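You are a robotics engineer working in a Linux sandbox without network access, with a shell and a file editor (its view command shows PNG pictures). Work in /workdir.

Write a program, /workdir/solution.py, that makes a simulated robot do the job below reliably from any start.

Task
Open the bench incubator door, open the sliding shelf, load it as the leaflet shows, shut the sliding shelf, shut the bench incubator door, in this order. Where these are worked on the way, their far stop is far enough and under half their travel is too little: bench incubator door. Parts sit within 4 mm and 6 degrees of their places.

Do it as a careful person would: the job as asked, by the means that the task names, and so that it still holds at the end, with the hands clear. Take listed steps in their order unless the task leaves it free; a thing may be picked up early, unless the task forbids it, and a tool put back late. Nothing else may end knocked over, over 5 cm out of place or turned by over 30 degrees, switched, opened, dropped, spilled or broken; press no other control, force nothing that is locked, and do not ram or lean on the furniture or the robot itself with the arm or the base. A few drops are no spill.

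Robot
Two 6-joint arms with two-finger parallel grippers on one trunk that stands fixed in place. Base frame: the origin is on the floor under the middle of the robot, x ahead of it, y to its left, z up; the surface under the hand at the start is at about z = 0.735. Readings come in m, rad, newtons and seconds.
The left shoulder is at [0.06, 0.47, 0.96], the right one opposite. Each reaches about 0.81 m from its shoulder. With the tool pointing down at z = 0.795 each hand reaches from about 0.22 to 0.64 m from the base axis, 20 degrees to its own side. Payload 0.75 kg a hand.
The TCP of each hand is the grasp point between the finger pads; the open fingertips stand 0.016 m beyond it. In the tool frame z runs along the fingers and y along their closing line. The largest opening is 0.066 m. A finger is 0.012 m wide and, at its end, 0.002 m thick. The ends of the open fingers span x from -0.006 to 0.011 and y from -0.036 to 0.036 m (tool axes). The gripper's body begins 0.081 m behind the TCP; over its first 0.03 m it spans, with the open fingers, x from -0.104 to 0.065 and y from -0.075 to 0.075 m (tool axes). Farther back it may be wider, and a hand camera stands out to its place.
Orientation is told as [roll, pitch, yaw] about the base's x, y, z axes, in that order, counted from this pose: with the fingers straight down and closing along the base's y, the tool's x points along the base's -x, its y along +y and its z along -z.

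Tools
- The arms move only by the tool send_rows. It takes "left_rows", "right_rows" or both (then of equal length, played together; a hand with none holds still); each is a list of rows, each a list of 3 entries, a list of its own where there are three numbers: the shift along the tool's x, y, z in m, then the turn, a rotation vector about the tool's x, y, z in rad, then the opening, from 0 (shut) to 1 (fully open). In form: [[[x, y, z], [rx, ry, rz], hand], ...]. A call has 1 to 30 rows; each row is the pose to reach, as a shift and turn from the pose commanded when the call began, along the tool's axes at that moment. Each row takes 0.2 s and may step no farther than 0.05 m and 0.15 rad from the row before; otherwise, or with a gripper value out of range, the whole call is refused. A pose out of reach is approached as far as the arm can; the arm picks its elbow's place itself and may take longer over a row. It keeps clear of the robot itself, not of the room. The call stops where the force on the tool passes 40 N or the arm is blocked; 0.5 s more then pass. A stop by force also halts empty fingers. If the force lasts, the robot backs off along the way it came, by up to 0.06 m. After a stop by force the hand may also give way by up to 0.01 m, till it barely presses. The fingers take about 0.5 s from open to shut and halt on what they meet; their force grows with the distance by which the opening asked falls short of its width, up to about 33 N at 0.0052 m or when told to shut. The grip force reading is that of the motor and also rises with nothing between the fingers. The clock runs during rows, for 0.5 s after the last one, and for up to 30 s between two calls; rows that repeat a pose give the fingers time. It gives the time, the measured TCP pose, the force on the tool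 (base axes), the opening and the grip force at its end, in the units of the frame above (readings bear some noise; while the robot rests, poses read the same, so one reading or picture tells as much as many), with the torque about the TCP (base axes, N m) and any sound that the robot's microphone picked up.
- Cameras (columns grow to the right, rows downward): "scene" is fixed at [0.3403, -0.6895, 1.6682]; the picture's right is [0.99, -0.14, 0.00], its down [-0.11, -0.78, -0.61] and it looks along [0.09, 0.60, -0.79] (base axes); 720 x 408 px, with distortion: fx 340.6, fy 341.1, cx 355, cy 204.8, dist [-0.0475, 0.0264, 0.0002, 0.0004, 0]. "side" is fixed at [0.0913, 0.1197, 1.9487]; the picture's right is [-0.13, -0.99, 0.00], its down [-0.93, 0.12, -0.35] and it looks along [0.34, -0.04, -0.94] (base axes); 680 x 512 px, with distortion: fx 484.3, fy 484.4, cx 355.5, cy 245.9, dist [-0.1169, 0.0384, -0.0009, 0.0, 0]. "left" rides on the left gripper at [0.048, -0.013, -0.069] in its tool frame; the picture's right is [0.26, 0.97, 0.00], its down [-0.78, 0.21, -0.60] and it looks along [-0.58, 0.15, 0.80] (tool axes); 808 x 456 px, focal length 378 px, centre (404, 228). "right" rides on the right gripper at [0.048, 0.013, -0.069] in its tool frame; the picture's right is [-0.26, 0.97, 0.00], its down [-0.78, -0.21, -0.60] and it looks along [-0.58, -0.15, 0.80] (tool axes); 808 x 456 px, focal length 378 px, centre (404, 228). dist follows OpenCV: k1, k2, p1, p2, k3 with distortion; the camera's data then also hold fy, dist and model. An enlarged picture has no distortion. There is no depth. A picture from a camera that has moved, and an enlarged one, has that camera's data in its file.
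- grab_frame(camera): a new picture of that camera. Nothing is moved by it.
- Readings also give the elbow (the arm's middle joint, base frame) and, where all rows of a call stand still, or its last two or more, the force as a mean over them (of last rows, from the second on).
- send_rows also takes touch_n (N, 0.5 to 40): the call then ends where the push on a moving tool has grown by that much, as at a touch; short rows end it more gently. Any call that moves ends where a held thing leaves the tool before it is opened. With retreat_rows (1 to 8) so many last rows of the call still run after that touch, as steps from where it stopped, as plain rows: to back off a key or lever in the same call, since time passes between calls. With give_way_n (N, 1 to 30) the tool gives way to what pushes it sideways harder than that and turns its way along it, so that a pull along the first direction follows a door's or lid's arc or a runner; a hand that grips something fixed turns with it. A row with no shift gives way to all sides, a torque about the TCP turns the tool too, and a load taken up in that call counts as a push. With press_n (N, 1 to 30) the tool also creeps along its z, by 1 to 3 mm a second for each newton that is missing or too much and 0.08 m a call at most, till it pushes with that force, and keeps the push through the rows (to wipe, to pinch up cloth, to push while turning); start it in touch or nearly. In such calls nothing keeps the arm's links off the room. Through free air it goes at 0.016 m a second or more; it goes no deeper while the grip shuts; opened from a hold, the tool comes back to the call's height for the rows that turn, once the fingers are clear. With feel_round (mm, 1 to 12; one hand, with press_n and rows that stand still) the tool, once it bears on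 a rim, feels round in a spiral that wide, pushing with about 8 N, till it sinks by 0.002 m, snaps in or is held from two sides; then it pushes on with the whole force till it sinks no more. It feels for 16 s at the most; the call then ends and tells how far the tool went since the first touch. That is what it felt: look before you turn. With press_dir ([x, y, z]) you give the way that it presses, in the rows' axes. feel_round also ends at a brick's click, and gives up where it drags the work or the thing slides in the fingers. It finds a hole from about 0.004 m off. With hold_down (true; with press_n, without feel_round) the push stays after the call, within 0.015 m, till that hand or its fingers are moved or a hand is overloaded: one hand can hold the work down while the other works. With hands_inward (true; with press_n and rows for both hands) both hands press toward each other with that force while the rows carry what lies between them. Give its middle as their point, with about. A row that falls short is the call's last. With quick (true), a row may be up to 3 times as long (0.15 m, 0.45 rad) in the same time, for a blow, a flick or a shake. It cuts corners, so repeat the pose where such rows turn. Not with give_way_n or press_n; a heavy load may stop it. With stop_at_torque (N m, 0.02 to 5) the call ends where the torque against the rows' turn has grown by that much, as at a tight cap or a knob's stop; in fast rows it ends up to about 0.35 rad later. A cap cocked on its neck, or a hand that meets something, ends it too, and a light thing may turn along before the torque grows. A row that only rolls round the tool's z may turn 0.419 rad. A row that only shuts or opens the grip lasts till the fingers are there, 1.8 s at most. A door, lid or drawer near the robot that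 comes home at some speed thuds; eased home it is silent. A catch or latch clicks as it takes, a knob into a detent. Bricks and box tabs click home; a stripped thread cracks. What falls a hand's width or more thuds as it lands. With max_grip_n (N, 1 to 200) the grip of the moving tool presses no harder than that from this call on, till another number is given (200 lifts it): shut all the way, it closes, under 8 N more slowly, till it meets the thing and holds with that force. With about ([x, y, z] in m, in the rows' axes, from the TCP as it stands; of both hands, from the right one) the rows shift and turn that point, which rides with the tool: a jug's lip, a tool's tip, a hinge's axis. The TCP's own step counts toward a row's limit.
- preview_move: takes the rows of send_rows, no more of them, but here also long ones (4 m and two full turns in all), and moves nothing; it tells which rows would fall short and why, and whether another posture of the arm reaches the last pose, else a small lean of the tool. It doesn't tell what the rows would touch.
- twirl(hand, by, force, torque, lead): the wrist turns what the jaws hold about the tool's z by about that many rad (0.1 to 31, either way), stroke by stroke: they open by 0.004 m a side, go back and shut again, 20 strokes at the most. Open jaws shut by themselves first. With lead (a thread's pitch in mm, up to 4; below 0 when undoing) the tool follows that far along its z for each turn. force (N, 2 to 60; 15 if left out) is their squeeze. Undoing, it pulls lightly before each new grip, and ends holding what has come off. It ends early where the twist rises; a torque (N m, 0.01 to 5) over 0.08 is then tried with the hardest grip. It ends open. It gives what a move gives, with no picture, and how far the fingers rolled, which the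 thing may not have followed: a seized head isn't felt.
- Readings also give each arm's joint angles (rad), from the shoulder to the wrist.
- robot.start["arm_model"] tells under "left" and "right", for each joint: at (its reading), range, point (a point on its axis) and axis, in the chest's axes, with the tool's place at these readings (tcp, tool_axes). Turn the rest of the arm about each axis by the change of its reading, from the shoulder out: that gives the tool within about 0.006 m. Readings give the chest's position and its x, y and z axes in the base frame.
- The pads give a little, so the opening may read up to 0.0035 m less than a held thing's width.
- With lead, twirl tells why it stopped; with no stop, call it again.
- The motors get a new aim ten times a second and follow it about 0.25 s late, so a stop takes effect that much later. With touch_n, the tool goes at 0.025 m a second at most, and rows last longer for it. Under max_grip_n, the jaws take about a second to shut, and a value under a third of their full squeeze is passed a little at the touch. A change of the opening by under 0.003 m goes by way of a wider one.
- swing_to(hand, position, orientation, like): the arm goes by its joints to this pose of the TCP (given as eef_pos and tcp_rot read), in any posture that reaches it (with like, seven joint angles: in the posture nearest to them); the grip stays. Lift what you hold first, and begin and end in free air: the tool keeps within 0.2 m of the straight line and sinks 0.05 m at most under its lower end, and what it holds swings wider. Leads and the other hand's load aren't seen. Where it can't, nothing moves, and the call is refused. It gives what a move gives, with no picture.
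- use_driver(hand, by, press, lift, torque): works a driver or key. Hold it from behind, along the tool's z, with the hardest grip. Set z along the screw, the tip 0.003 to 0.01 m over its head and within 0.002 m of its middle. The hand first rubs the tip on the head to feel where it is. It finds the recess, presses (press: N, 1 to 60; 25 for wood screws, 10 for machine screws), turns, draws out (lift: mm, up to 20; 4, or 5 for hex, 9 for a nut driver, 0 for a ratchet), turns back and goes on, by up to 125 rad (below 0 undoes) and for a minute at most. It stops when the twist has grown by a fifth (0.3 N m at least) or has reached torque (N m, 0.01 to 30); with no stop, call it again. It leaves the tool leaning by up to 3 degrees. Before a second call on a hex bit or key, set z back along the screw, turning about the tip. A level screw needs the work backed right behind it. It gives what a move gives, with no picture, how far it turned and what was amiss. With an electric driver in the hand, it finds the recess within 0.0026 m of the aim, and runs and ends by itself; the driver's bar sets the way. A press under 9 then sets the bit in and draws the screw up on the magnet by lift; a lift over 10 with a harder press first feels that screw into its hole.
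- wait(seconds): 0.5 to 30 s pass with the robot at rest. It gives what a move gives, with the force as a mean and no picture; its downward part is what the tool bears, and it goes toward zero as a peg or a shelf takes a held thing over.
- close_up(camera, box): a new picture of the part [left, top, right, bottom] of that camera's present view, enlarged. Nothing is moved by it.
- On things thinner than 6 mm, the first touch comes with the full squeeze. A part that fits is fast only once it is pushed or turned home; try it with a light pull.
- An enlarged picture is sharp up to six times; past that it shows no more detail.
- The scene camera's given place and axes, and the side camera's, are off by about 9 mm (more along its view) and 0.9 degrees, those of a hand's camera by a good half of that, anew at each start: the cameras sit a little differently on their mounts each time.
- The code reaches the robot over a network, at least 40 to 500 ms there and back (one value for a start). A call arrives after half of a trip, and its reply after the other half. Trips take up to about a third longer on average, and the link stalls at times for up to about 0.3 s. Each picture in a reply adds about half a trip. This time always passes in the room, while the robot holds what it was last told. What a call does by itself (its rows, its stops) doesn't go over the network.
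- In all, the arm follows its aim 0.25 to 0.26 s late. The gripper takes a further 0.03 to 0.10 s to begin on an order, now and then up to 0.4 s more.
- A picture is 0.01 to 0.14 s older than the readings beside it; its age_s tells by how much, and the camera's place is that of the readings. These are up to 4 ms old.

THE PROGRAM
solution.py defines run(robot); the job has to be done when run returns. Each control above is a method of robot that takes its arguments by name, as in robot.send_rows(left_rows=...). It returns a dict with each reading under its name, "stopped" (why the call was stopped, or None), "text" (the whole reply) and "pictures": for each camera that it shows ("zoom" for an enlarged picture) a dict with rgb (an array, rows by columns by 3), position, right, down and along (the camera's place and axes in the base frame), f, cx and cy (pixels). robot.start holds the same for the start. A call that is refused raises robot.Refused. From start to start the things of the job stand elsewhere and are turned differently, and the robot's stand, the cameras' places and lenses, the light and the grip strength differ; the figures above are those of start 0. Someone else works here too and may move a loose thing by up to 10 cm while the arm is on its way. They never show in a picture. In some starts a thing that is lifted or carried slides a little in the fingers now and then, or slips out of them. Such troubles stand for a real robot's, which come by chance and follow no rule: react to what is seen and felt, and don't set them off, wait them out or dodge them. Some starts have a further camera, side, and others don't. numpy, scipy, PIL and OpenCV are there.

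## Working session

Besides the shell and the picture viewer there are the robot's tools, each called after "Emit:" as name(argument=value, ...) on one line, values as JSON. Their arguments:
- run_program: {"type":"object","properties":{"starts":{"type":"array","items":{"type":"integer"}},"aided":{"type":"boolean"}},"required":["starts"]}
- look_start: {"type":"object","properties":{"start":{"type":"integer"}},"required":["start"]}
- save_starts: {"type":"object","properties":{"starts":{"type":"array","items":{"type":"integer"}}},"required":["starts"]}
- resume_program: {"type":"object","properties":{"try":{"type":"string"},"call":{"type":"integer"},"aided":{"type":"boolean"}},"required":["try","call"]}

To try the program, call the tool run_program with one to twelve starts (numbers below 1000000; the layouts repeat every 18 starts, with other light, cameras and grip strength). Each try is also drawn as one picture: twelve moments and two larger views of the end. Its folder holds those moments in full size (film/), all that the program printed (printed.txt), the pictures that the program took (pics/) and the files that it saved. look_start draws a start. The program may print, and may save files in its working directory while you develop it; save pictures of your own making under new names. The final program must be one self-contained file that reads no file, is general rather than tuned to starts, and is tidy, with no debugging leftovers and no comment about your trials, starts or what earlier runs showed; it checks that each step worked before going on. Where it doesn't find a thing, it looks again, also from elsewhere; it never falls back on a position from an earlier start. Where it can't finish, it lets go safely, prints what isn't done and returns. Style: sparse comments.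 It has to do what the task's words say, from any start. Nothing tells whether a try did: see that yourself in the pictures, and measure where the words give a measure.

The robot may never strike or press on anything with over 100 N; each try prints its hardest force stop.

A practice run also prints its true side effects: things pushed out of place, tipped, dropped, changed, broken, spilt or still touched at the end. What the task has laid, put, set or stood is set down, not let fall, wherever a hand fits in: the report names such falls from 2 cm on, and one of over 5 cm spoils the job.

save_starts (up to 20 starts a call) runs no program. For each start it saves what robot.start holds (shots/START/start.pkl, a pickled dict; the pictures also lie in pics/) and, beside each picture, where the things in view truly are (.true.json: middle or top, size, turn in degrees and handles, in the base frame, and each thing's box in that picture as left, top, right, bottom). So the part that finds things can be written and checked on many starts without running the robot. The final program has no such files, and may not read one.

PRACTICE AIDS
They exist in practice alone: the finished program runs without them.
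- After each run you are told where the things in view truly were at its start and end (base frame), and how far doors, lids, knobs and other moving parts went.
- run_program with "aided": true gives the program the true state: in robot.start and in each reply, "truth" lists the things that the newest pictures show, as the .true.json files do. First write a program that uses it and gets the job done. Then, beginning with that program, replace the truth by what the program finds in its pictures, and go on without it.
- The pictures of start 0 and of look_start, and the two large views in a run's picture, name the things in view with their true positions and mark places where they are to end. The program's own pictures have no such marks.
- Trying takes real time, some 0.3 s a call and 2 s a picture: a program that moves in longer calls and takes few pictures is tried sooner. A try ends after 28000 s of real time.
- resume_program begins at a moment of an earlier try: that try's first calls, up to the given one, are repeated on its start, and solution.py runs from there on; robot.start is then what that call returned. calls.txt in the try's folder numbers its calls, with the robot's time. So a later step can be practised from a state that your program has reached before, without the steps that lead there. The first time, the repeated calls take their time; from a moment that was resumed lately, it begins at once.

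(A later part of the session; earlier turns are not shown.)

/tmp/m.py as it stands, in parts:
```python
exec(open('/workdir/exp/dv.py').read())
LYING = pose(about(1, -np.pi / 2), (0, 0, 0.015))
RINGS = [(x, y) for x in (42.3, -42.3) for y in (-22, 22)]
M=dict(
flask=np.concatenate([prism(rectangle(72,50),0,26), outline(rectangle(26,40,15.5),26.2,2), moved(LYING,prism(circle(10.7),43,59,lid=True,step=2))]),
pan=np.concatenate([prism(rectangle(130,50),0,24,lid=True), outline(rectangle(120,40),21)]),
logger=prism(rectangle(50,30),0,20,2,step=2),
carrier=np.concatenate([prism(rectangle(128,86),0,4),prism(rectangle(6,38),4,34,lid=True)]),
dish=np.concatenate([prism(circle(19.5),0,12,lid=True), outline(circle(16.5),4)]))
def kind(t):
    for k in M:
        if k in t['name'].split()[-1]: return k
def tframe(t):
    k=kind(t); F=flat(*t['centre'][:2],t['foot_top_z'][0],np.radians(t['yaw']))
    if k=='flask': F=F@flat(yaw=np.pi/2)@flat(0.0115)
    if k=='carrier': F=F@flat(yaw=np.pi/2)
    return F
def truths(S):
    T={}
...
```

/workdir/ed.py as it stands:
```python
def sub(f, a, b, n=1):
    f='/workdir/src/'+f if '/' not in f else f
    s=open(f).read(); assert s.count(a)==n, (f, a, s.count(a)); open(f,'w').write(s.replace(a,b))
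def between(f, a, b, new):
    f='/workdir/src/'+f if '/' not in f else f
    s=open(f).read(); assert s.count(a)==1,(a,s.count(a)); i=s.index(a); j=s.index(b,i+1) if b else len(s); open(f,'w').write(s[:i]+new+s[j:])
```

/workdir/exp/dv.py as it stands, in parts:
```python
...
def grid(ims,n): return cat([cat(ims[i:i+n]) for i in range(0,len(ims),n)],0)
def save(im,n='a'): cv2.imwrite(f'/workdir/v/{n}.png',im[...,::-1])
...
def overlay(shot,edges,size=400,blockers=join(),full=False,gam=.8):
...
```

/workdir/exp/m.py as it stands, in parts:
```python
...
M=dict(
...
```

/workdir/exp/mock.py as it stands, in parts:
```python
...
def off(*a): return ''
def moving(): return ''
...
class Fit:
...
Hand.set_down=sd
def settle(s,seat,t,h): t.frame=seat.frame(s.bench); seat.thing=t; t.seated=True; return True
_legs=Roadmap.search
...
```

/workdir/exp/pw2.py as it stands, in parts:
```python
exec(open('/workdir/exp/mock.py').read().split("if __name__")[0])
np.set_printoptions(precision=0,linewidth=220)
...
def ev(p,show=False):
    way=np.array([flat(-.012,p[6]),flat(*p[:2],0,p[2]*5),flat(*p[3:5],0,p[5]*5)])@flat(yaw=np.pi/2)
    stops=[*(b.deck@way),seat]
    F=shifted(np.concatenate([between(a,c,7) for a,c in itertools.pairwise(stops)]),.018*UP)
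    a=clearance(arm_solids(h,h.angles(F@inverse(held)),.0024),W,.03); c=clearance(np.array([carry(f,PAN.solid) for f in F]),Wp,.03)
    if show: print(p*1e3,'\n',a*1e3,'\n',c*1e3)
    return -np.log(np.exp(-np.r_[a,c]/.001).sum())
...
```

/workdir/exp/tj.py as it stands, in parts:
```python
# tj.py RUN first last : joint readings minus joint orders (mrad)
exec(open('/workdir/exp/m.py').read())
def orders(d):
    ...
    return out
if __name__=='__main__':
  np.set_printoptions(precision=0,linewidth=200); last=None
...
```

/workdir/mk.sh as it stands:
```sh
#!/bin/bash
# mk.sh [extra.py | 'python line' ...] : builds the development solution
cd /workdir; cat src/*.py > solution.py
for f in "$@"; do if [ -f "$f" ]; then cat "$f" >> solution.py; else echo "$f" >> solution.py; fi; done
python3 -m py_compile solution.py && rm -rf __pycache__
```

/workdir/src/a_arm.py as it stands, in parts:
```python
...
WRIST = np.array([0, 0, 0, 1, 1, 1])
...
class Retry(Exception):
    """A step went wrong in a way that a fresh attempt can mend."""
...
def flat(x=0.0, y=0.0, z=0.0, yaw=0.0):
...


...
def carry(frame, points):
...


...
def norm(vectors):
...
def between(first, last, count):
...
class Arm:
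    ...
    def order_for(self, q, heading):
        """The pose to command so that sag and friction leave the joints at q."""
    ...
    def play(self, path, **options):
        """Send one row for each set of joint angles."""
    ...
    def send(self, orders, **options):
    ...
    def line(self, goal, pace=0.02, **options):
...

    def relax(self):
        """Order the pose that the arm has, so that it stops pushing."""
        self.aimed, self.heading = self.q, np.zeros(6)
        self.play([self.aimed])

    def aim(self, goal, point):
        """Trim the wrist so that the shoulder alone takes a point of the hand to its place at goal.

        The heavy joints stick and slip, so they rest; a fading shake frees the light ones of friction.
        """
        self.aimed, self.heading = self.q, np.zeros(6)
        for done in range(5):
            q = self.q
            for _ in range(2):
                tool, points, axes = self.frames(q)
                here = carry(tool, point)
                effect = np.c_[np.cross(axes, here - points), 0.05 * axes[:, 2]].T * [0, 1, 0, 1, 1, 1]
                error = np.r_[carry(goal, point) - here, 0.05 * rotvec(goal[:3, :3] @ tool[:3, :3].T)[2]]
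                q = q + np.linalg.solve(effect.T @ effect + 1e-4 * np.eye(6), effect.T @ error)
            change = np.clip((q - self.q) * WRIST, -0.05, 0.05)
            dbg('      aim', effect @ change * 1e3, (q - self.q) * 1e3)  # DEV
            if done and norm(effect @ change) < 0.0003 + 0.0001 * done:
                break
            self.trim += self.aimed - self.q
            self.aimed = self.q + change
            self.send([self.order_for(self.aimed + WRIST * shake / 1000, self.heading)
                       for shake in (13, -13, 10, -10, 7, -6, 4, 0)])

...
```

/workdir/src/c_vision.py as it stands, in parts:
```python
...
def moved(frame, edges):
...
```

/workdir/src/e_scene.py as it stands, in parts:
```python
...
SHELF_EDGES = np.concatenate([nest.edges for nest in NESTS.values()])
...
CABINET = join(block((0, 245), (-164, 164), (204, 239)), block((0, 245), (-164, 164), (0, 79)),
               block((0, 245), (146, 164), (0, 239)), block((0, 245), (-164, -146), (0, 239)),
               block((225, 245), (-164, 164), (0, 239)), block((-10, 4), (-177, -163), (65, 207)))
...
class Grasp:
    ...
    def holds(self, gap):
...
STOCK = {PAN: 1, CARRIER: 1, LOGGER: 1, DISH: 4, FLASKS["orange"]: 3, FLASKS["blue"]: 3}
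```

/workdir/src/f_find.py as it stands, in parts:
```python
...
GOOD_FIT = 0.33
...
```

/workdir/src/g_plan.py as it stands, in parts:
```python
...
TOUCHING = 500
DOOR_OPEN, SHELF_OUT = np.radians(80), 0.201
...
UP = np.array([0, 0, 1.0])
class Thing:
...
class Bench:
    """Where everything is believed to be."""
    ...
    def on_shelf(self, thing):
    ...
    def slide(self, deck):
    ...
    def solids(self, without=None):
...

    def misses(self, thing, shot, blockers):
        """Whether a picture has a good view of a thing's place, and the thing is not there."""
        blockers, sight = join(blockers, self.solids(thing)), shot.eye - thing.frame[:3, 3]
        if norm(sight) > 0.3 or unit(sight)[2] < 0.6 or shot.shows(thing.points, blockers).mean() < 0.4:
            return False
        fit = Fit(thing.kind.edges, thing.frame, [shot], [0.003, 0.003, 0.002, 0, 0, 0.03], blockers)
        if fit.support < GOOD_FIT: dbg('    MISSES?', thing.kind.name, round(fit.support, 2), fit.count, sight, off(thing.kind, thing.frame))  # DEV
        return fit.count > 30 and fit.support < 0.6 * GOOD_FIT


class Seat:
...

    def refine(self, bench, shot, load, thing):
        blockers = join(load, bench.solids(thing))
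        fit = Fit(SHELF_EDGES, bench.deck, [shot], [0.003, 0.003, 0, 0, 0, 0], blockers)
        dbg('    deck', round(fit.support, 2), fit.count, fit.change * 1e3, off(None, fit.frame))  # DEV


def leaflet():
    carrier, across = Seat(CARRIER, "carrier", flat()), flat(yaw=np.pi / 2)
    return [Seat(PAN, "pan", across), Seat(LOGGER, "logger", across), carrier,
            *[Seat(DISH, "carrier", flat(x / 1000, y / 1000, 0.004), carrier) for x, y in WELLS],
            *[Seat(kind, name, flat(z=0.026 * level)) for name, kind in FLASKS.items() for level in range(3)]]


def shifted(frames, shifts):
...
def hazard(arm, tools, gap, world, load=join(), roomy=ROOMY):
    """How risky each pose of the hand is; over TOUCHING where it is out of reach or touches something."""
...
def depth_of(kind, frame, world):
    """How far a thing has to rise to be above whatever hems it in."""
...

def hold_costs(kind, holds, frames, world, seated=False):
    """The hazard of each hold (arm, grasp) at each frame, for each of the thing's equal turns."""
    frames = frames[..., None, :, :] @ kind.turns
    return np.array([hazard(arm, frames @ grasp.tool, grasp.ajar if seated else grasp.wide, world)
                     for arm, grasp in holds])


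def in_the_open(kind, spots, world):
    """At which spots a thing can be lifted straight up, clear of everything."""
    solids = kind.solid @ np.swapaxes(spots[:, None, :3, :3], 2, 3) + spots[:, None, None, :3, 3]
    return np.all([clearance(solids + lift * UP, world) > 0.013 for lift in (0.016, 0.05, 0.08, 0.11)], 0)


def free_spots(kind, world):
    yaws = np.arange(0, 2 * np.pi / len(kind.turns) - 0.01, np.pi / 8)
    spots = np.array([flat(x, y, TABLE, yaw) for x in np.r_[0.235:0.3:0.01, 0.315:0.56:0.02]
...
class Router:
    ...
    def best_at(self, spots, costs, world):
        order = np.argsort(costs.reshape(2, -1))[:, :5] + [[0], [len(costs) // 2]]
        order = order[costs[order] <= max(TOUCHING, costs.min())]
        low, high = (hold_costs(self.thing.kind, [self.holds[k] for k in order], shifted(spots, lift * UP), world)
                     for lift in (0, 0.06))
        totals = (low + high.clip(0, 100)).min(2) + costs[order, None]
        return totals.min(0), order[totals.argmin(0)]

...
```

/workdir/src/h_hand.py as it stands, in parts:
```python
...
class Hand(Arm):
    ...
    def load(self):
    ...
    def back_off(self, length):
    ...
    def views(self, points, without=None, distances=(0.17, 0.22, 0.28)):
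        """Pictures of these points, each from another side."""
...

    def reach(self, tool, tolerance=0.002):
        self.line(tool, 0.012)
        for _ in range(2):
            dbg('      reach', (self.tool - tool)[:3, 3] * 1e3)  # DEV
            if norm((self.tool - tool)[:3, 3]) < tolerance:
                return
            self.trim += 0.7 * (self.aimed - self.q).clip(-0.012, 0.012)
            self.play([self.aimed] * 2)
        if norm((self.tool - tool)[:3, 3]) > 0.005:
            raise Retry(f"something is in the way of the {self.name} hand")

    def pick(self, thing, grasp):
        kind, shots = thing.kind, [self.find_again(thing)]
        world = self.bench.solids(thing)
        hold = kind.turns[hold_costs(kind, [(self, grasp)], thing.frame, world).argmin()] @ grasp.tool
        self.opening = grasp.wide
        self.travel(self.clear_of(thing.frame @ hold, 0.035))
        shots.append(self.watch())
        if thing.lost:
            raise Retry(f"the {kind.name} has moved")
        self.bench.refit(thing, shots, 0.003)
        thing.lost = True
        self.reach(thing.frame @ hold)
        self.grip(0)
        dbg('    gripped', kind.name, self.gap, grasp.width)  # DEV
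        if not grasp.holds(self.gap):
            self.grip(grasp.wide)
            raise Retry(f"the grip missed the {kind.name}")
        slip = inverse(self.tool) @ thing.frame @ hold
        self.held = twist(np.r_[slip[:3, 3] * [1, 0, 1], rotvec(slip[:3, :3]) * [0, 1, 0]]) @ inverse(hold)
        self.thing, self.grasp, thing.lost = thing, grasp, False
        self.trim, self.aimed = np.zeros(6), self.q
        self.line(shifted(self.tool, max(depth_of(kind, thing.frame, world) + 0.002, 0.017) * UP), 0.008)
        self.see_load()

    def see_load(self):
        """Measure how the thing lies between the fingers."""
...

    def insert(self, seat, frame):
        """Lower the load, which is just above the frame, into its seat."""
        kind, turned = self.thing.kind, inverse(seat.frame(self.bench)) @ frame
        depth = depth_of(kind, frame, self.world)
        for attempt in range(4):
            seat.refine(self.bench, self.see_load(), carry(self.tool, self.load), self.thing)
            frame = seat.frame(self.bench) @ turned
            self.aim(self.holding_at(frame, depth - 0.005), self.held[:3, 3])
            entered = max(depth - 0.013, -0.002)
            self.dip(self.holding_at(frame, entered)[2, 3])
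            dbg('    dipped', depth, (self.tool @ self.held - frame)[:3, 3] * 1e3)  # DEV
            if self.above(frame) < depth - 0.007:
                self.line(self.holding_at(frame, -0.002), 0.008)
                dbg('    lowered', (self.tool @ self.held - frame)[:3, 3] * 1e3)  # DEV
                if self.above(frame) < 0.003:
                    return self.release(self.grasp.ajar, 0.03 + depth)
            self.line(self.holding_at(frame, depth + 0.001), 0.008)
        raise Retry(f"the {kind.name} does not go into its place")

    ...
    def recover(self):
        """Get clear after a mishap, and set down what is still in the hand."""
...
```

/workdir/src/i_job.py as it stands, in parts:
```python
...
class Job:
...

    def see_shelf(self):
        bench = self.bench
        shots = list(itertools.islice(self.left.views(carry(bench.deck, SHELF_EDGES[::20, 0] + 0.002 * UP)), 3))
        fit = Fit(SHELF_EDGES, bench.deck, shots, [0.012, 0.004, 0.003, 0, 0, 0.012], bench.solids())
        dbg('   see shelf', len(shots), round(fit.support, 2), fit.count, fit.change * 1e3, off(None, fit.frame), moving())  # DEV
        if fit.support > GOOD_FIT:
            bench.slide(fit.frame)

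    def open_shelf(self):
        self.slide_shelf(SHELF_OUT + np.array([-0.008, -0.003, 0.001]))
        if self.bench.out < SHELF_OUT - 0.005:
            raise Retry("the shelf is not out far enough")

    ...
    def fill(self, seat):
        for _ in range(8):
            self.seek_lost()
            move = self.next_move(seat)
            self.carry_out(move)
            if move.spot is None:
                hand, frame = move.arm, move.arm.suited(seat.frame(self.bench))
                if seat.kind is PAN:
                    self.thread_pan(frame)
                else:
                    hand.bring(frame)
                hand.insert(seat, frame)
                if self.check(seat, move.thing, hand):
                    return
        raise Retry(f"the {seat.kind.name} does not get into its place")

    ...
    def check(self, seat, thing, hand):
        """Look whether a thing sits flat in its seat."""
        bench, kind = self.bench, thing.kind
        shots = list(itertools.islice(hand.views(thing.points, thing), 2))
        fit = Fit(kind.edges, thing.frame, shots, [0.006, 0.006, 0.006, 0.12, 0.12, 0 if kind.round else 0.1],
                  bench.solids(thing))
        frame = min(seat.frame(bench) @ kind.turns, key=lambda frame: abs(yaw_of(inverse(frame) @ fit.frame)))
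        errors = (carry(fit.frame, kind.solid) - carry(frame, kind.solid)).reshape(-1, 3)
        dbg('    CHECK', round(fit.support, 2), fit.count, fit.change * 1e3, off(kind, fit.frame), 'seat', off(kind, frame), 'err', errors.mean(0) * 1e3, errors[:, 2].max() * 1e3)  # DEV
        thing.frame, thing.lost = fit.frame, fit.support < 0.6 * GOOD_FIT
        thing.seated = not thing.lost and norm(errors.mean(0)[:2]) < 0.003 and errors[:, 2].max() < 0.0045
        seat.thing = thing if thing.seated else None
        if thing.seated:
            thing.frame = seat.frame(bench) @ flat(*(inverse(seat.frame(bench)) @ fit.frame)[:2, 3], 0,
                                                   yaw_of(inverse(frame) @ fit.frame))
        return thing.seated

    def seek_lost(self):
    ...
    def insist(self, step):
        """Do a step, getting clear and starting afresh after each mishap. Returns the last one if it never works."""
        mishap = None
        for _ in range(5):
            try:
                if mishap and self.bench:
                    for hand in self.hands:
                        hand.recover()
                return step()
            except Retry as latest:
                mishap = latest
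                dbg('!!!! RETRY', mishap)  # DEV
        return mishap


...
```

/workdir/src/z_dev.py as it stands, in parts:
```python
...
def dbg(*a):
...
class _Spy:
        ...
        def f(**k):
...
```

```bash
cd /workdir; cat > /tmp/e.py <<'E'
import sys; sys.path.insert(0,'/workdir')
from ed import *
between('h_hand.py','    def reach(','    def pick','''    def reach(self, tool, tolerance=0.002, tries=4):
        self.line(tool, 0.012)
        for _ in range(tries):
            dbg('      reach', (self.tool - tool)[:3, 3] * 1e3)  # DEV
            if norm((self.tool - tool)[:3, 3]) < tolerance:
                return
            self.correct()
        if norm((self.tool - tool)[:3, 3]) > 0.006:
            raise Retry(f"something is in the way of the {self.name} hand")

''')
sub('h_hand.py','tolerance=0.002, tries=4):','tolerance=0.002):')
sub('h_hand.py','range(tries)','range(3)')
sub('a_arm.py','''    def relax(self):''','''    def correct(self):
        """Push on with the joints that fell short, and bring back those that went too far."""
        error = self.aimed - self.q
        turning = (error * self.heading < 0.9 * np.abs(error)) & (np.abs(error) > 0.004)
        self.heading = np.where(turning, np.sign(error), self.heading)
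        self.trim += 0.7 * error.clip(-0.008, 0.008) * ~turning
        self.play([self.aimed] * 2)

    def relax(self):''')
sub('a_arm.py','for done in range(5):','for done in range(9):')
between('a_arm.py','            if done and norm(effect','    def dip','''            if done and norm((effect @ change)[[0, 1, 3]]) < 0.00035 + 0.00006 * done:
                break
            self.trim += (self.aimed - self.q) * (1 - 0.6 * WRIST)
            self.aimed = self.q + change
            self.send([self.order_for(self.aimed + WRIST * shake / 1000, self.heading)
                       for shake in (17, -17, 14, -13, 11, -10, 8, -6, 4, 0)])

''')
between('g_plan.py','def hold_costs','def in_the_open','''def hold_costs(kind, holds, frames, world, seated=False):
    """The hazard of each hold (arm, grasp) at each frame, for each of the thing's equal turns."""
    frames, costs = frames[..., None, :, :] @ kind.turns, []
    for arm, grasp in holds:
        tools = frames @ grasp.tool
        cost = hazard(arm, tools, grasp.ajar if seated else grasp.wide, world)
        usable = cost < TOUCHING
        if not seated:
            cost[usable] += np.max([hazard(arm, shifted(tools[usable], lift * UP), grasp.width, world).clip(0, most)
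                                    for lift, most in ((0.015, 200), (0.035, 100), (0.06, 60))], 0)
        costs.append(cost)
    return np.array(costs)


''')
between('g_plan.py','        low, high = (hold_costs','        return totals.min(0)','''        totals = hold_costs(self.thing.kind, [self.holds[k] for k in order], spots, world).min(2) + costs[order, None]
''')
sub('h_hand.py','''        self.line(shifted(self.tool, max(depth_of(kind, thing.frame, world) + 0.002, 0.017) * UP), 0.008)
''','''        if self.bench.on_shelf(thing):
            self.line(shifted(self.tool, max(depth_of(kind, thing.frame, world) + 0.004, 0.02) * UP), 0.008)
        else:
            self.back_off(0.025)
''')
E
python3 /tmp/e.py; sed -i 's/    if show: print(p\*1e3,/    Q=h.angles(F@inverse(held)); c=np.r_[c,(Q[:,4]-.3)*.06]\n    if show: print(Q[::3].T*100,p*1e3,/' exp/pw2.py; sed -i 's/^p=np.array(.*); f=ev/p=np.array([.029,.1,.06,.07,.06,.076,.089]); f=ev/' exp/pw2.py;  OMP_NUM_THREADS=1 python3 exp/pw2.py
```

```text
[[ -76.  -76.  -75.  -76.  -77.  -79.  -83.]
 [  25.   28.   33.   38.   47.   53.   62.]
 [ 198.  192.  186.  177.  162.  152.  134.]
 [  60.   63.   64.   63.   60.   58.   51.]
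 [  56.   64.   74.   78.   85.   88.   87.]
 [-123. -138. -151. -151. -151. -145. -125.]] [ 29. 100.  60.  70.  60.  76.  89.] 
 [30. 30. 30. 30. 30. 30. 30. 30. 30. 30. 30. 28. 25. 18. 18. 20. 19. 17. 16. 14. 12.] 
 [ 8. 10. 12. 12. 12. 13. 14. 14. 14. 19. 24. 22. 19. 16. 16. 29. 23. 19. 17. 17. 19. 16. 17. 19. 21. 22. 24. 26. 26. 28. 29. 30. 32. 33. 35. 35. 35. 34. 34. 34. 35. 35.]
[[ -76. -100. -111. -102.  -84.  -80.  -84.]
 [  25.   28.   42.   42.   45.   51.   61.]
 [ 198.  193.  169.  170.  165.  155.  137.]
 [  60.   63.   38.   50.   61.   60.   53.]
 [  56.  102.  141.  128.  104.   93.   89.]
 [-123. -205. -260. -232. -186. -160. -132.]] [-82. 100. 266.  69.  82. 109.  89.] 
 [30. 30. 30. 30. 30. 30. 30. 30. 30. 30. 30. 30. 30. 18. 18. 19. 21. 22. 19. 15. 12.] 
 [ 8. 15. 19. 24. 30. 30. 30. 30. 30. 25. 20. 26. 30. 18. 18. 24. 27. 19. 16. 16. 19. 16. 24. 34. 43. 52. 60. 67. 67. 63. 59. 54. 49. 44. 39. 39. 38. 37. 36. 35. 35. 35.]
```

```bash
cd /workdir; cat > /tmp/e.py <<'E'
import sys; sys.path.insert(0,'/workdir')
from ed import *
sub('h_hand.py','''        world = self.bench.solids(thing)
        hold = kind.turns[hold_costs(kind, [(self, grasp)], thing.frame, world).argmin()] @ grasp.tool
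''','''        world, hold = self.bench.solids(thing), grasp.tool
        thing.frame = thing.frame @ kind.turns[hold_costs(kind, [(self, grasp)], thing.frame, world).argmin()]
''')
between('g_plan.py','    def refine(','def leaflet','\n')
sub('g_plan.py','''    def misses(self''','''    def refit_shelf(self, shots, spread, shifts=(0,)):
        fits = []
        for shift in shifts:
            guess = copy.copy(self)
            guess.things = [copy.copy(thing) for thing in self.things]
            guess.slide(self.deck @ flat(shift))
            fits.append(Fit(SHELF_EDGES, guess.deck, shots, spread, guess.solids()))
        fit = max(fits, key=lambda fit: fit.support)
        dbg('    shelf', len(shots), round(fit.support, 2), fit.count, (fit.frame - self.deck)[:3, 3] * 1e3, off(None, fit.frame), moving())  # DEV
        if fit.support > 1.2 * GOOD_FIT:
            self.slide(fit.frame)
        return fit.support > 1.2 * GOOD_FIT

    def misses(self''')
between('h_hand.py','        for attempt in range(4):','            self.aim(self.holding','''        for x, y in ((0, 0), (0, 0), (-1, 0), (1, 0), (0, 1), (0, -1)):
            self.see_load()
            frame = flat(0.0014 * x, 0.0014 * y) @ middle
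''')
between('h_hand.py','    def insert(','        for x, y in','''    def insert(self, middle):
        """Lower the load, which is just above its seat, into it."""
        kind = self.thing.kind
        depth = depth_of(kind, middle, self.world)
''')
sub('i_job.py','hand.insert(seat, frame)','hand.insert(frame)')
between('i_job.py','    def see_shelf','    def open_shelf','''    def see_shelf(self):
        bench, spread = self.bench, [0.012, 0.004, 0.003, 0, 0, 0.012]
        shots = list(itertools.islice(self.left.views(carry(bench.deck, SHELF_EDGES[::20, 0] + 0.002 * UP)), 3))
        if not bench.refit_shelf(shots, spread):
            bench.refit_shelf(shots, spread, np.arange(-0.016, bench.out + 0.008, 0.016))

''')
sub('i_job.py','''        shots = list(itertools.islice(hand.views(thing.points, thing), 2))
        fit = Fit(kind.edges, thing.frame, shots, [0.006, 0.006, 0.006, 0.12, 0.12, 0 if kind.round else 0.1],
                  bench.solids(thing))
''','''        shots = list(itertools.islice(hand.views(thing.points, thing), 2))
        bench.refit_shelf(shots, [0.006, 0, 0, 0, 0, 0])
        fit = Fit(kind.edges, thing.frame, shots, [0.006, 0.006, 0.006, 0.12, 0.12, 0 if kind.round else 0.1],
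                  bench.solids(thing))
''')
sub('i_job.py','''        for _ in range(8):
            self.seek_lost()
''','''        for _ in range(8):
            self.seek_lost()
            if self.bench.out < SHELF_OUT - 0.006:
                self.open_shelf()
''')
sub('i_job.py','''                        hand.recover()
''','''                        hand.recover()
                    if self.bench.out > 0.02:
                        self.see_shelf()
''')
E
python3 /tmp/e.py; sed -n '/def goal(self, bench)/,/def leaflet/p' src/g_plan.py;  ./mk.sh; export OMP_NUM_THREADS=1; sed -i 's/^def settle(s,seat,t,h)/Arm.correct=lambda s:None\ndef settle(s,seat,t,h)/' exp/mock.py; (timeout 560 python3 exp/mock.py 2 10 > /tmp/m1 2>&1 &  V=1 timeout 560 python3 exp/mock.py 4 12 > /tmp/m2 2>&1; wait); cat /tmp/m1 /tmp/m2 | grep -v search | cut -c1-130
```

```text
    def goal(self, bench):
        """Where a full grip can bring the thing: above the pan's seat there is only room for a pinch."""
        return bench.deck @ PAN_WAY[0] if self.kind is PAN else self.frame(bench)


def leaflet():
2 ok {'rows': 5626, 'pics': 134, 'moves': 21, 'worst': np.float64(201.07664080630337), 'margin': 0.015} 57
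10 ok {'rows': 5795, 'pics': 136, 'moves': 21, 'worst': np.float64(139.46435245142834), 'margin': 0.015} 51
2s pan left 36 (50, 0, 12, 0, 0, 0.0, 0.0) [0.38 0.09] (array([0.4 , 0.55]), np.float64(0.0))
6s dish left 50 (38.5, 0, 11, 0.3, 0, 0.0, 0.0) [ 0.35 -0.03] (array([0.3 , 0.55]), np.float64(0.0))
9s pan left 7 (50, 0, 12, 0, 0, 0.0, 0.0) [0.4  0.55] (array([0.41, 0.14]), np.float64(1.57))
9s pan left 0 (2.4, 64, 24, 0.52, 1, 1.6, 0.0) [0.41 0.14] None
12s logger right 129 (30, 0, 15, -0.25, 0, 0, 0.0) [ 0.33 -0.4 ] (array([0.28, 0.05]), np.float64(1.18))
15s logger left 51 (30, 0, 15, 0, 0, 0, 0.0) [0.28 0.05] (array([0.4 , 0.55]), np.float64(1.18))
16s logger left 26 (50, 0, 15, 0.75, 0, 1.6, 0.0) [0.4  0.55] None
20s carrier right 20 (6, 0, 20, 0, 0, 1.6, 0.0) [ 0.51 -0.23] (array([0.26, 0.03]), np.float64(1.57))
22s carrier left 0 (6, 0, 20, 0, 0, 1.6, 0.0) [0.26 0.03] None
24s dish left 22 (38.5, 0, 10, 0.15, 0, 0.0, 0.0) [0.3  0.55] None
31s dish right 73 (38.5, 0, 10, 0, 0, 0.0, 0.0) [ 0.41 -0.35] (array([0.28, 0.  ]), np.float64(0.0))
32s dish left 38 (38.5, 0, 10, 0.15, 0, 0.0, 0.0) [0.28 0.  ] None
34s dish right 50 (38.5, 0, 11, -0.45, 0, 0.0, 0.0) [ 0.49 -0.4 ] None
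38s dish right 55 (38.5, 0, 10, -0.15, 0, 0.0, 0.0) [ 0.29 -0.28] (array([0.24, 0.03]), np.float64(0.0))
39s dish left 20 (38.5, 0, 10, 0, 0, 0.0, 0.0) [0.24 0.03] None
41s orange flask left 4 (50, 0, 20, 0, 1, 0.0, 0.0) [0.34 0.29] None
43s orange flask left 2 (50, 8, 20, -0.25, 0, 0.0, 0.0) [0.46 0.29] None
44s orange flask left 1 (50, 0, 20, 0, 0, 0.0, 0.0) [0.34 0.45] None
51s blue flask left 82 (21, -51, 15, -0.45, 0, 0.0, -0.55) [0.46 0.45] None
53s blue flask left 45 (21, -51, 15, -0.35, 0, 0.0, -0.45) [0.34 0.37] None
57s blue flask left 37 (50, 0, 20, 0, 0, 0.0, 0.0) [0.44 0.37] (array([0.27, 0.15]), np.float64(-1.57))
58s blue flask left 15 (21, -51, 15, -0.35, 0, 0.0, -0.3) [0.27 0.15] None
4 ok {'rows': 5916, 'pics': 140, 'moves': 22, 'worst': np.float64(128.6819609550254), 'margin': 0.011} 59
61s carrier right 31 (6, 0, 20, -0.25, 0, 1.6, 0.0) [ 0.41 -0.1 ] (array([ 0.34, -0.37]), np.float64(0.0))
63s dish right 201 (38.5, 0, 10, 0, 0, 0.0, 0.0) [ 0.26 -0.18] (array([ 0.3 , -0.22]), np.float64(0.0))
66s pan right 28 (50, 0, 12, -0.5, 0, 0.0, 0.0) [ 0.44 -0.3 ] (array([0.41, 0.09]), np.float64(1.57))
67s pan left 0 (2.4, 64, 24, 0.52, 1, 1.6, 0.0) [0.41 0.09] None
68s logger right 74 (50, 0, 15, -0.25, 0, 1.6, 0.0) [ 0.34 -0.47] (array([0.27, 0.1 ]), np.float64(0.0))
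69s logger left 35 (50, 0, 15, -0.75, 0, 1.6, 0.0) [0.27 0.1 ] None
70s carrier right 8 (6, 0, 20, -0.5, 0, 1.6, 0.0) [ 0.34 -0.37] None
79s dish right 60 (38.5, 0, 10, 0, 0, 0.0, 0.0) [ 0.3  -0.22] (array([ 0.27, -0.02]), np.float64(0.0))
81s dish left 27 (38.5, 0, 10, 0, 0, 0.0, 0.0) [ 0.27 -0.02] None
88s dish right 72 (38.5, 0, 11, -0.3, 0, 0.0, 0.0) [ 0.31 -0.29] (array([0.24, 0.05]), np.float64(0.0))
89s dish left 35 (38.5, 0, 10, 0.15, 0, 0.0, 0.0) [0.24 0.05] None
90s dish right 24 (38.5, 0, 11, 0.45, 0, 0.0, 0.0) [ 0.55 -0.3 ] None
91s dish right 31 (38.5, 0, 11, -0.45, 0, 0.0, 0.0) [ 0.52 -0.5 ] None
94s orange flask left 26 (21, -51, 15, -0.35, 0, 0.0, 0) [0.46 0.23] None
96s orange flask left 5 (50, 8, 20, -0.25, 0, 0.0, 0.0) [0.34 0.24] None
97s orange flask left 14 (21, -51, 15, 0, 0, 0.0, 0) [0.34 0.4 ] None
99s blue flask left 67 (21, -51, 15, -0.45, 0, 0.0, -0.55) [0.47 0.4 ] None
101s blue flask left 50 (21, -51, 15, -0.2, 0, 0.0, -0.45) [0.46 0.32] None
102s blue flask left 27 (21, -51, 15, 0, 0, 0.0, -0.55) [0.34 0.31] None
12 ok {'rows': 5351, 'pics': 126, 'moves': 19, 'worst': np.float64(200.86583440107012), 'margin': 0.015} 45
```

Emit:
resume_program(try="020_start4", call=423, aided=true)

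```text
start 4: the program ran to its end; ended at 2047 s after 539 calls; force stops 1, the hardest at 40 N; side effects: bi dish3 is still touched; bi door is still touched; picture: runs/021_start4/film.png
truly, at the start (base frame, m): bench incubator door middle [0.498, 0.061, 0.871], turned to 0.0 degrees (shut 0.0, open 150.0); sliding shelf middle [0.628, 0.047, 0.824], slid to 0.0 (shut 0.0, open 0.235); orange-capped flask middle [0.328, 0.451, 0.772], turned -90.0 degrees; blue-capped flask middle [0.324, 0.371, 0.772], turned -94.0 degrees; orange-capped flask middle [0.324, 0.285, 0.772], turned -88.0 degrees; blue-capped flask middle [0.452, 0.455, 0.772], turned -92.0 degrees; blue-capped flask middle [0.45, 0.372, 0.772], turned 99.0 degrees; orange-capped flask middle [0.449, 0.295, 0.772], turned -93.0 degrees; dish carrier middle [0.505, -0.228, 0.752], turned 42.0 degrees; small culture dish middle [0.352, -0.025, 0.741], turned -68.0 degrees; small culture dish middle [0.411, -0.348, 0.741], turned -27.0 degrees; small culture dish middle [0.288, -0.282, 0.741], turned -40.0 degrees; small culture dish middle [0.486, -0.395, 0.741], turned 15.0 degrees; wick pan middle [0.383, 0.086, 0.747], turned -58.0 degrees; temperature logger middle [0.329, -0.396, 0.745], turned -68.0 degrees
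truly, at the end (base frame, m): bench incubator door middle [0.326, -0.095, 0.871], turned to 79.6 degrees (shut 0.0, open 150.0); sliding shelf middle [0.433, 0.047, 0.824], slid to 0.1953 (shut 0.0, open 0.235); deck of the sliding shelf top [0.437, 0.05, 0.823], turned -90.0 degrees; orange-capped flask middle [0.328, 0.451, 0.772], turned -90.0 degrees; blue-capped flask middle [0.324, 0.371, 0.772], turned -94.0 degrees; orange-capped flask middle [0.257, 0.566, 0.748], turned 45.0 degrees; blue-capped flask middle [0.452, 0.455, 0.772], turned -92.0 degrees; blue-capped flask middle [0.45, 0.372, 0.772], turned 99.0 degrees; orange-capped flask middle [0.449, 0.295, 0.772], turned -93.0 degrees; dish carrier middle [0.414, 0.14, 0.84], turned 90.0 degrees; small culture dish middle [0.454, 0.162, 0.835], turned -23.0 degrees; small culture dish middle [0.454, 0.119, 0.835], turned 169.0 degrees; small culture dish middle [0.288, -0.282, 0.741], turned -40.0 degrees; small culture dish middle [0.374, 0.114, 0.845], turned -131.0 degrees; wick pan middle [0.496, -0.002, 0.835], turned -90.0 degrees; temperature logger middle [0.506, 0.14, 0.833], turned 90.0 degrees
truly, parts that move: bench incubator door turns from 0 (shut) to 150 (open) degrees: 0 at the start, 0 to 79.9 on the way, 79.6 at the end; sliding shelf slides from 0 (shut) to 235 (open) mm: 0 at the start, 0 to 199 on the way, 195.3 at the end
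Stopped while loading a dish: the dish does not go into its place. Not done: loading a dish, loading a dish, loading a orange flask, loading a orange flask, loading a orange flask, loading a blue flask, loading a blue flask, loading a blue flask, shutting the shelf, shutting the door, clearing the hands
```

```bash
cd /workdir; ./lg 021_start4 | grep -v '\] reach\|\] aim\|\] fit\|MISSES\|\] load\|gripped' | cut -c1-190
```

```text
[423] resumed /workdir/runs/020_start4/state_423_890.8.pkl 889.5
[427] ==== STEP 7 loading a carrier t 893.0 cpu 1
[427] MOVE carrier right 21 (6, 0, 20, 0, 0, 1.6, 0.0) [508.4 -228.3] (([255., 25.]), 1.57)
[449] down 0.7284
[452] MOVE carrier left 0 (6, 0, 20, 0, 0, 1.6, 0.0) [255.8 25.3] None
[476] dipped 0.01 [1.2 -0. 2.]
[477] lowered [1.8 -1.2 1.6]
[486] shelf 2 0.35 523 [3.2 -0. 0.] [-0.4 0.3 -0.5] [79.6, 0.1961]
[486] CHECK 0.6 284 [0.5 0.5 -1.3 -24. 4.3 2.7] [-0.2, 0.8, 0.0] 0.1deg tilt0 seat [-2.7, 1.3, -0.5] 0.0deg tilt0 err [2.6 -0.7 0.5] 2.2707
[487] ==== STEP 8 loading a dish t 1029.9 cpu 5
[487] MOVE dish left 23 (38.5, 0, 10, 0.15, 0, 0.0, 0.0) [417.1 550.4] None
[506] dipped 0.011 [-0.8 -0.4 3.2]
[507] lowered [0.6 -1.5 3.]
[515] shelf 2 0.39 454 [2.8 -0. 0.] [-0.9 0.3 -0.5] [79.6, 0.196]
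[515] CHECK 0.69 196 [-0. -1. -0.6 -5.9 -4.3 -0.] [0.3, -0.2, -0.1] 0.0deg tilt0 seat [-0.1, 0.6, -2.5] 0.0deg tilt0 err [0.4 -0.8 2.4] 2.4611
[516] ==== STEP 9 loading a dish t 1086.0 cpu 7
[516] MOVE dish right 93 (38.5, 0, 10, 0, 0, 0.0, 0.0) [413.8 -347.5] (([235., 25.]), 0.0)
[535] down -0.4007
[538] MOVE dish left 56 (38.5, 0, 11, -0.45, 0, 0.0, 0.0) [233.5 24.1] None
[564] dipped 0.011 [-0.2 -0.5 2.7]
[565] lowered [0.6 -1.2 2.7]
[575] shelf 2 0.33 630 [3.5 -0. 0.] [-0.5 0.3 -0.5] [79.6, 0.1957]
[575] CHECK 0.67 200 [-1.1 0.8 -0.6 -6.9 11.5 -0.] [0.1, -0.6, -0.3] 0.0deg tilt0 seat [-0.1, -0.9, -2.5] 0.0deg tilt0 err [0.1 0.4 2.2] 2.3296
[576] ==== STEP 10 loading a dish t 1235.8 cpu 16
[576] MOVE dish right 55 (38.5, 0, 10, 0, 0, 0.0, 0.0) [488.6 -395.] (([265., 25.]), 0.0)
[597] down -0.4368
[600] MOVE dish left 22 (38.5, 0, 10, 0, 0, 0.0, 0.0) [263.7 23.3] None
[626] dipped 0.009 [0. -0.3 2.4]
[630] dipped 0.009 [0.3 0.1 2.5]
[641] dipped 0.009 [1.3 -0.6 5.5]
[651] dipped 0.009 [-0.6 -0.1 2.2]
[656] dipped 0.009 [0.2 -0.5 2.6]
[661] dipped 0.009 [0.5 -1.2 6.2]
[662] !!!! RETRY the dish does not go into its place
[672] down -0.0232
[684] shelf 3 0.36 1218 [3.8 -0. 0.1] [-0.7 0.3 -0.4] [79.6, 0.1952]
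[684] shelf 3 0.36 1218 [3.8 -0. 0.1] [-0.7 0.3 -0.4] [79.6, 0.1952]
[684] MOVE dish left 21 (38.5, 0, 10, 0, 0, 0.0, 0.0) [294.1 150.5] None
[708] dipped 0.009 [0.2 0.4 3.5]
[718] dipped 0.009 [0.4 -0.1 3.4]
[724] dipped 0.009 [1.5 0. 3.7]
[730] dipped 0.009 [0. -0.1 3.4]
[735] dipped 0.009 [0.7 -0.1 3.5]
[742] dipped 0.009 [0.4 -0.2 3.5]
[743] !!!! RETRY the dish does not go into its place
[752] down 0.2418
[765] shelf 3 0.34 1196 [4. 0. 0.1] [-0.8 0.4 -0.3] [79.6, 0.1949]
[765] shelf 3 0.34 1196 [4. 0. 0.1] [-0.8 0.4 -0.3] [79.6, 0.1949]
[765] MOVE dish left 20 (38.5, 0, 10, 0, 0, 0.0, 0.0) [285.4 152.8] None
[787] dipped 0.009 [0.4 -0.1 2.3]
[792] dipped 0.009 [0.6 -0. 2.4]
[797] dipped 0.009 [1.4 0.8 2.5]
[807] dipped 0.009 [-0.2 -0.8 2.]
[813] dipped 0.009 [0.1 -0.3 2.4]
[817] dipped 0.009 [-0.1 0.2 2.1]
[818] !!!! RETRY the dish does not go into its place
[828] down 0.0887
[840] shelf 3 0.34 1232 [4.1 -0. 0.1] [-0.6 0.3 -0.4] [79.6, 0.195]
[840] shelf 3 0.34 1232 [4.1 -0. 0.1] [-0.6 0.3 -0.4] [79.6, 0.195]
[840] MOVE dish left 20 (38.5, 0, 10, 0, 0, 0.0, 0.0) [284. 151.1] None
[859] dipped 0.009 [0.8 0.3 3.1]
[864] dipped 0.009 [0.1 0.9 2.4]
[870] dipped 0.009 [1.2 1.2 2.7]
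[876] dipped 0.009 [-0.7 -0.2 2.7]
[884] dipped 0.009 [0. 0.3 2.7]
[891] dipped 0.009 [-0.1 0.3 2.4]
[892] !!!! RETRY the dish does not go into its place
[902] down 0.0687
[915] shelf 3 0.36 1218 [3.6 -0.1 -0.1] [-0.7 0.2 -0.6] [79.6, 0.1954]
[915] shelf 3 0.36 1218 [3.6 -0.1 -0.1] [-0.7 0.2 -0.6] [79.6, 0.1954]
[915] MOVE dish left 23 (38.5, 0, 10, 0, 0, 0.0, 0.0) [296.2 151.7] None
[937] dipped 0.009 [0.3 0.7 2.9]
[943] dipped 0.009 [-0.2 -0.4 2.8]
[947] dipped 0.009 [1. -0.1 3.]
[952] dipped 0.009 [-0.2 -0.2 2.9]
[956] dipped 0.009 [0.2 -0.6 2.9]
[960] dipped 0.009 [0.8 -0.6 6.4]
[961] !!!! RETRY the dish does not go into its place
[962] ==== STEP 11 END t 2046.7 cpu 39
[962] cpu 39.3693
```

```bash
cd /workdir; ./lg 021_start4 | grep '\] aim' | awk '{print $1}' | tr -d '[]' | python3 -c "
import sys
a=[int(x) for x in sys.stdin]; r=[1]
for p,q in zip(a,a[1:]):
    if q==p+1: r[-1]+=1
    else: r.append(1)
print(r)"; ./lg 021_start4 | grep '\] reach\|\] load\|gripped' | head -44 | cut -c1-130; cat > exp/ss.py <<'E'
exec(open('/workdir/exp/m.py').read())
def bench_of(f):
    st=pickle.load(open(glob.glob(f)[0],'rb')); b=Bench(st['bench']['cabinet']); vars(b).update(st['bench'])
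    b.things=[Thing({k.name:k for k in STOCK}[n],f) for n,f in st['things']]; return b
if __name__=='__main__':
  A,S=load('021_start4'); b=bench_of('runs/021_start4/state_576*')
  for end,k in ((486,2),(515,2),(575,2),(684,3)):
    sh=[s for s in S if s.call+423<=end][-k:]
    print(end,[(round((f.frame-b.deck)[0,3]*1e3,1),round(f.support,2)) for f in [Fit(SHELF_EDGES,b.deck@flat(x),sh,[.003,0,0,0,0,0],carry(b.cabinet,CABINET)) if 0 else (lambda g:(g.slide(b.deck@flat(x)),Fit(SHELF_EDGES,g.deck,sh,[.003,0,0,0,0,0],g.solids()))[1])(copy.deepcopy(b)) for x in np.arange(-.015,.03,.006)]].__repr__().replace('np.float64',''))
  b.slide(b.deck@flat(.0035))
  save(grid([overlay(s,moved(b.deck,SHELF_EDGES),808,b.solids(),True) for s in sh[:2]],2))
E
OMP_NUM_THREADS=1 python3 exp/ss.py
```

```text
[3, 2, 6, 4, 2, 9, 8, 3, 3, 6, 8, 4, 4, 3, 5, 6, 3, 3, 8, 4, 2, 4, 3, 4, 4, 6, 5, 5, 4, 2, 3, 2, 2]
[437] reach [-0.9 -0.6 -0.3]
[438] gripped carrier 0.0051 0.006
[440] load carrier 0.7 55 [0.3 -0.1 -0.7 0.4 -1.1 1.] 0.0051 [0.4, -0.4, 1.2] 0.3deg tilt0
[447] load carrier 0.65 55 [-0.1 0. 3.4 -0.4 6.1 -0.] 0.0051 [0.4, -0.3, 0.1] 0.2deg tilt0
[462] reach [-0.7 0.5 0.6]
[463] gripped carrier 0.0052 0.006
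[465] load carrier 0.68 43 [-0.2 0.4 -0.4 -2.1 -1.6 -1.7] 0.0052 [-0.4, -0.2, 0.6] -0.6deg tilt0
[471] load carrier 0.64 42 [-0.3 -0.1 -0. 0.5 2.1 -0.2] 0.0052 [-0.0, -0.2, 1.5] -0.2deg tilt0
[473] load carrier 0.63 42 [-0. -0. 0. 0. 0.2 0.1] 0.0052 [0.0, 0.4, 1.6] -0.3deg tilt0
[492] reach [-3.1 1.8 -1.4]
[493] reach [0.6 0.1 -0.6]
[494] gripped dish 0.0373 0.0385
[496] load dish 0.59 87 [-0.4 0.2 0. 0.4 -3.8 0.1] 0.0373 [0.4, -0.9, -0.4] 0.0deg tilt0
[502] load dish 0.43 87 [0.3 -0. -0.7 -0.1 5.5 -0.] 0.0373 [-0.2, 0.1, 0.4] 0.0deg tilt1
[504] load dish 0.41 87 [0. 0. -0. 0.1 -1.3 0.] 0.0373 [0.3, 0.0, 0.7] 0.0deg tilt1
[524] reach [-0.7 -0.2 -3.3]
[525] reach [-0.6 0.9 -1.]
[526] gripped dish 0.0372 0.0385
[528] load dish 0.45 87 [0.4 -0.1 0.1 0.1 -1.9 -0.] 0.0372 [0.5, -0.4, 0.0] 0.0deg tilt0
[533] load dish 0.52 87 [-0. 0.1 -0. -0.1 -3.9 0.] 0.0372 [0.1, -0.7, -0.5] 0.0deg tilt0
[547] reach [-0.3 -1.7 0.3]
[548] gripped dish 0.0371 0.0385
[550] load dish 0.67 88 [-1.7 0.4 1. -0.1 13.5 0.1] 0.0371 [-0.8, -1.1, -0.5] 0.0deg tilt0
[556] load dish 0.49 90 [1.5 -0.2 2. 0. 2.5 -0.] 0.0371 [-0.2, -0.1, -0.2] 0.0deg tilt0
[558] load dish 0.49 90 [0. -0. -0.1 0.2 -0. -0.1] 0.0371 [0.6, -0.6, 0.3] 0.0deg tilt0
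[584] reach [-2.3 -0. -1.5]
[585] reach [-0. 1.6 -1.7]
[586] reach [1.9 1.6 1.]
[588] gripped dish 0.0373 0.0385
[590] load dish 0.53 89 [-0.3 -0.1 -0.5 -0.1 -6.4 0.] 0.0373 [0.4, -1.0, -0.0] 0.0deg tilt0
[595] load dish 0.56 88 [0.1 0.1 0.2 -0.2 -7.1 0.] 0.0373 [0.5, 0.0, -0.5] 0.0deg tilt0
[611] reach [-0.5 1.9 -2.1]
[612] reach [0.2 -0.9 -0.4]
[613] gripped dish 0.0372 0.0385
[615] load dish 0.54 88 [-0.2 0.3 -0.6 -0.1 5.8 -0.] 0.0372 [-0.2, -0.2, -1.0] 0.0deg tilt0
[620] load dish 0.54 89 [0.4 -0. 3.8 0.5 13.8 -0.] 0.0368 [0.1, -0.3, 0.2] 0.0deg tilt0
[622] load dish 0.53 89 [-0.1 0. 0.2 0.4 -3.2 -0.] 0.0368 [0.6, -0.2, -0.3] 0.0deg tilt1
[628] load dish 0.55 89 [-0. 0. 0. 0.3 1.1 -0.] 0.0368 [-0.0, -0.1, -0.5] 0.0deg tilt1
[632] load dish 0.53 89 [0. 0. -0.1 0.4 -6.1 -0.] 0.0368 [-0.5, -0.7, -0.2] 0.0deg tilt1
[643] load dish 0.6 89 [-0.3 -0. -0. 0.6 58.6 0.] 0.0368 [-0.0, -0.6, -0.5] 0.0deg tilt4
[653] load dish 0.51 89 [0.2 -0. -0.3 0.3 -50.1 -0.] 0.0368 [0.3, -0.2, 0.2] 0.0deg tilt3
[658] load dish 0.56 89 [-0.1 0. -0. 0.5 29.9 0.] 0.0368 [0.3, -0.2, -0.6] 0.0deg tilt2
[665] load dish 0.54 89 [0. -0. -0.2 0.8 0.2 -0.] 0.0368 [0.5, -0.8, -0.3] 0.0deg tilt0
[670] load dish 0.38 89 [0. -0. -0.1 0.6 3.7 0.] 0.0368 [-0.2, -0.5, -0.3] 0.0deg tilt0
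486 [((-15.3), (0.07)), ((-6.5), (0.1)), ((2.8), (0.31)), ((3.1), (0.39)), ((3.3), (0.31)), ((13.2), (0.11)), ((24.1), (0.03)), ((25.1), (0.03))]
515 [((-12.3), (0.05)), ((-8.7), (0.07)), ((2.6), (0.34)), ((2.9), (0.45)), ((3.1), (0.36)), ((14.2), (0.11)), ((17.2), (0.08)), ((25.0), (0.04))]
575 [((-14.5), (0.06)), ((-5.6), (0.13)), ((2.0), (0.16)), ((3.5), (0.34)), ((3.8), (0.3)), ((11.7), (0.11)), ((18.1), (0.04)), ((24.0), (0.03))]
684 [((-12.2), (0.03)), ((-7.9), (0.05)), ((3.2), (0.26)), ((3.7), (0.37)), ((4.0), (0.38)), ((13.8), (0.07)), ((17.1), (0.05)), ((23.7), (0.03))]
```

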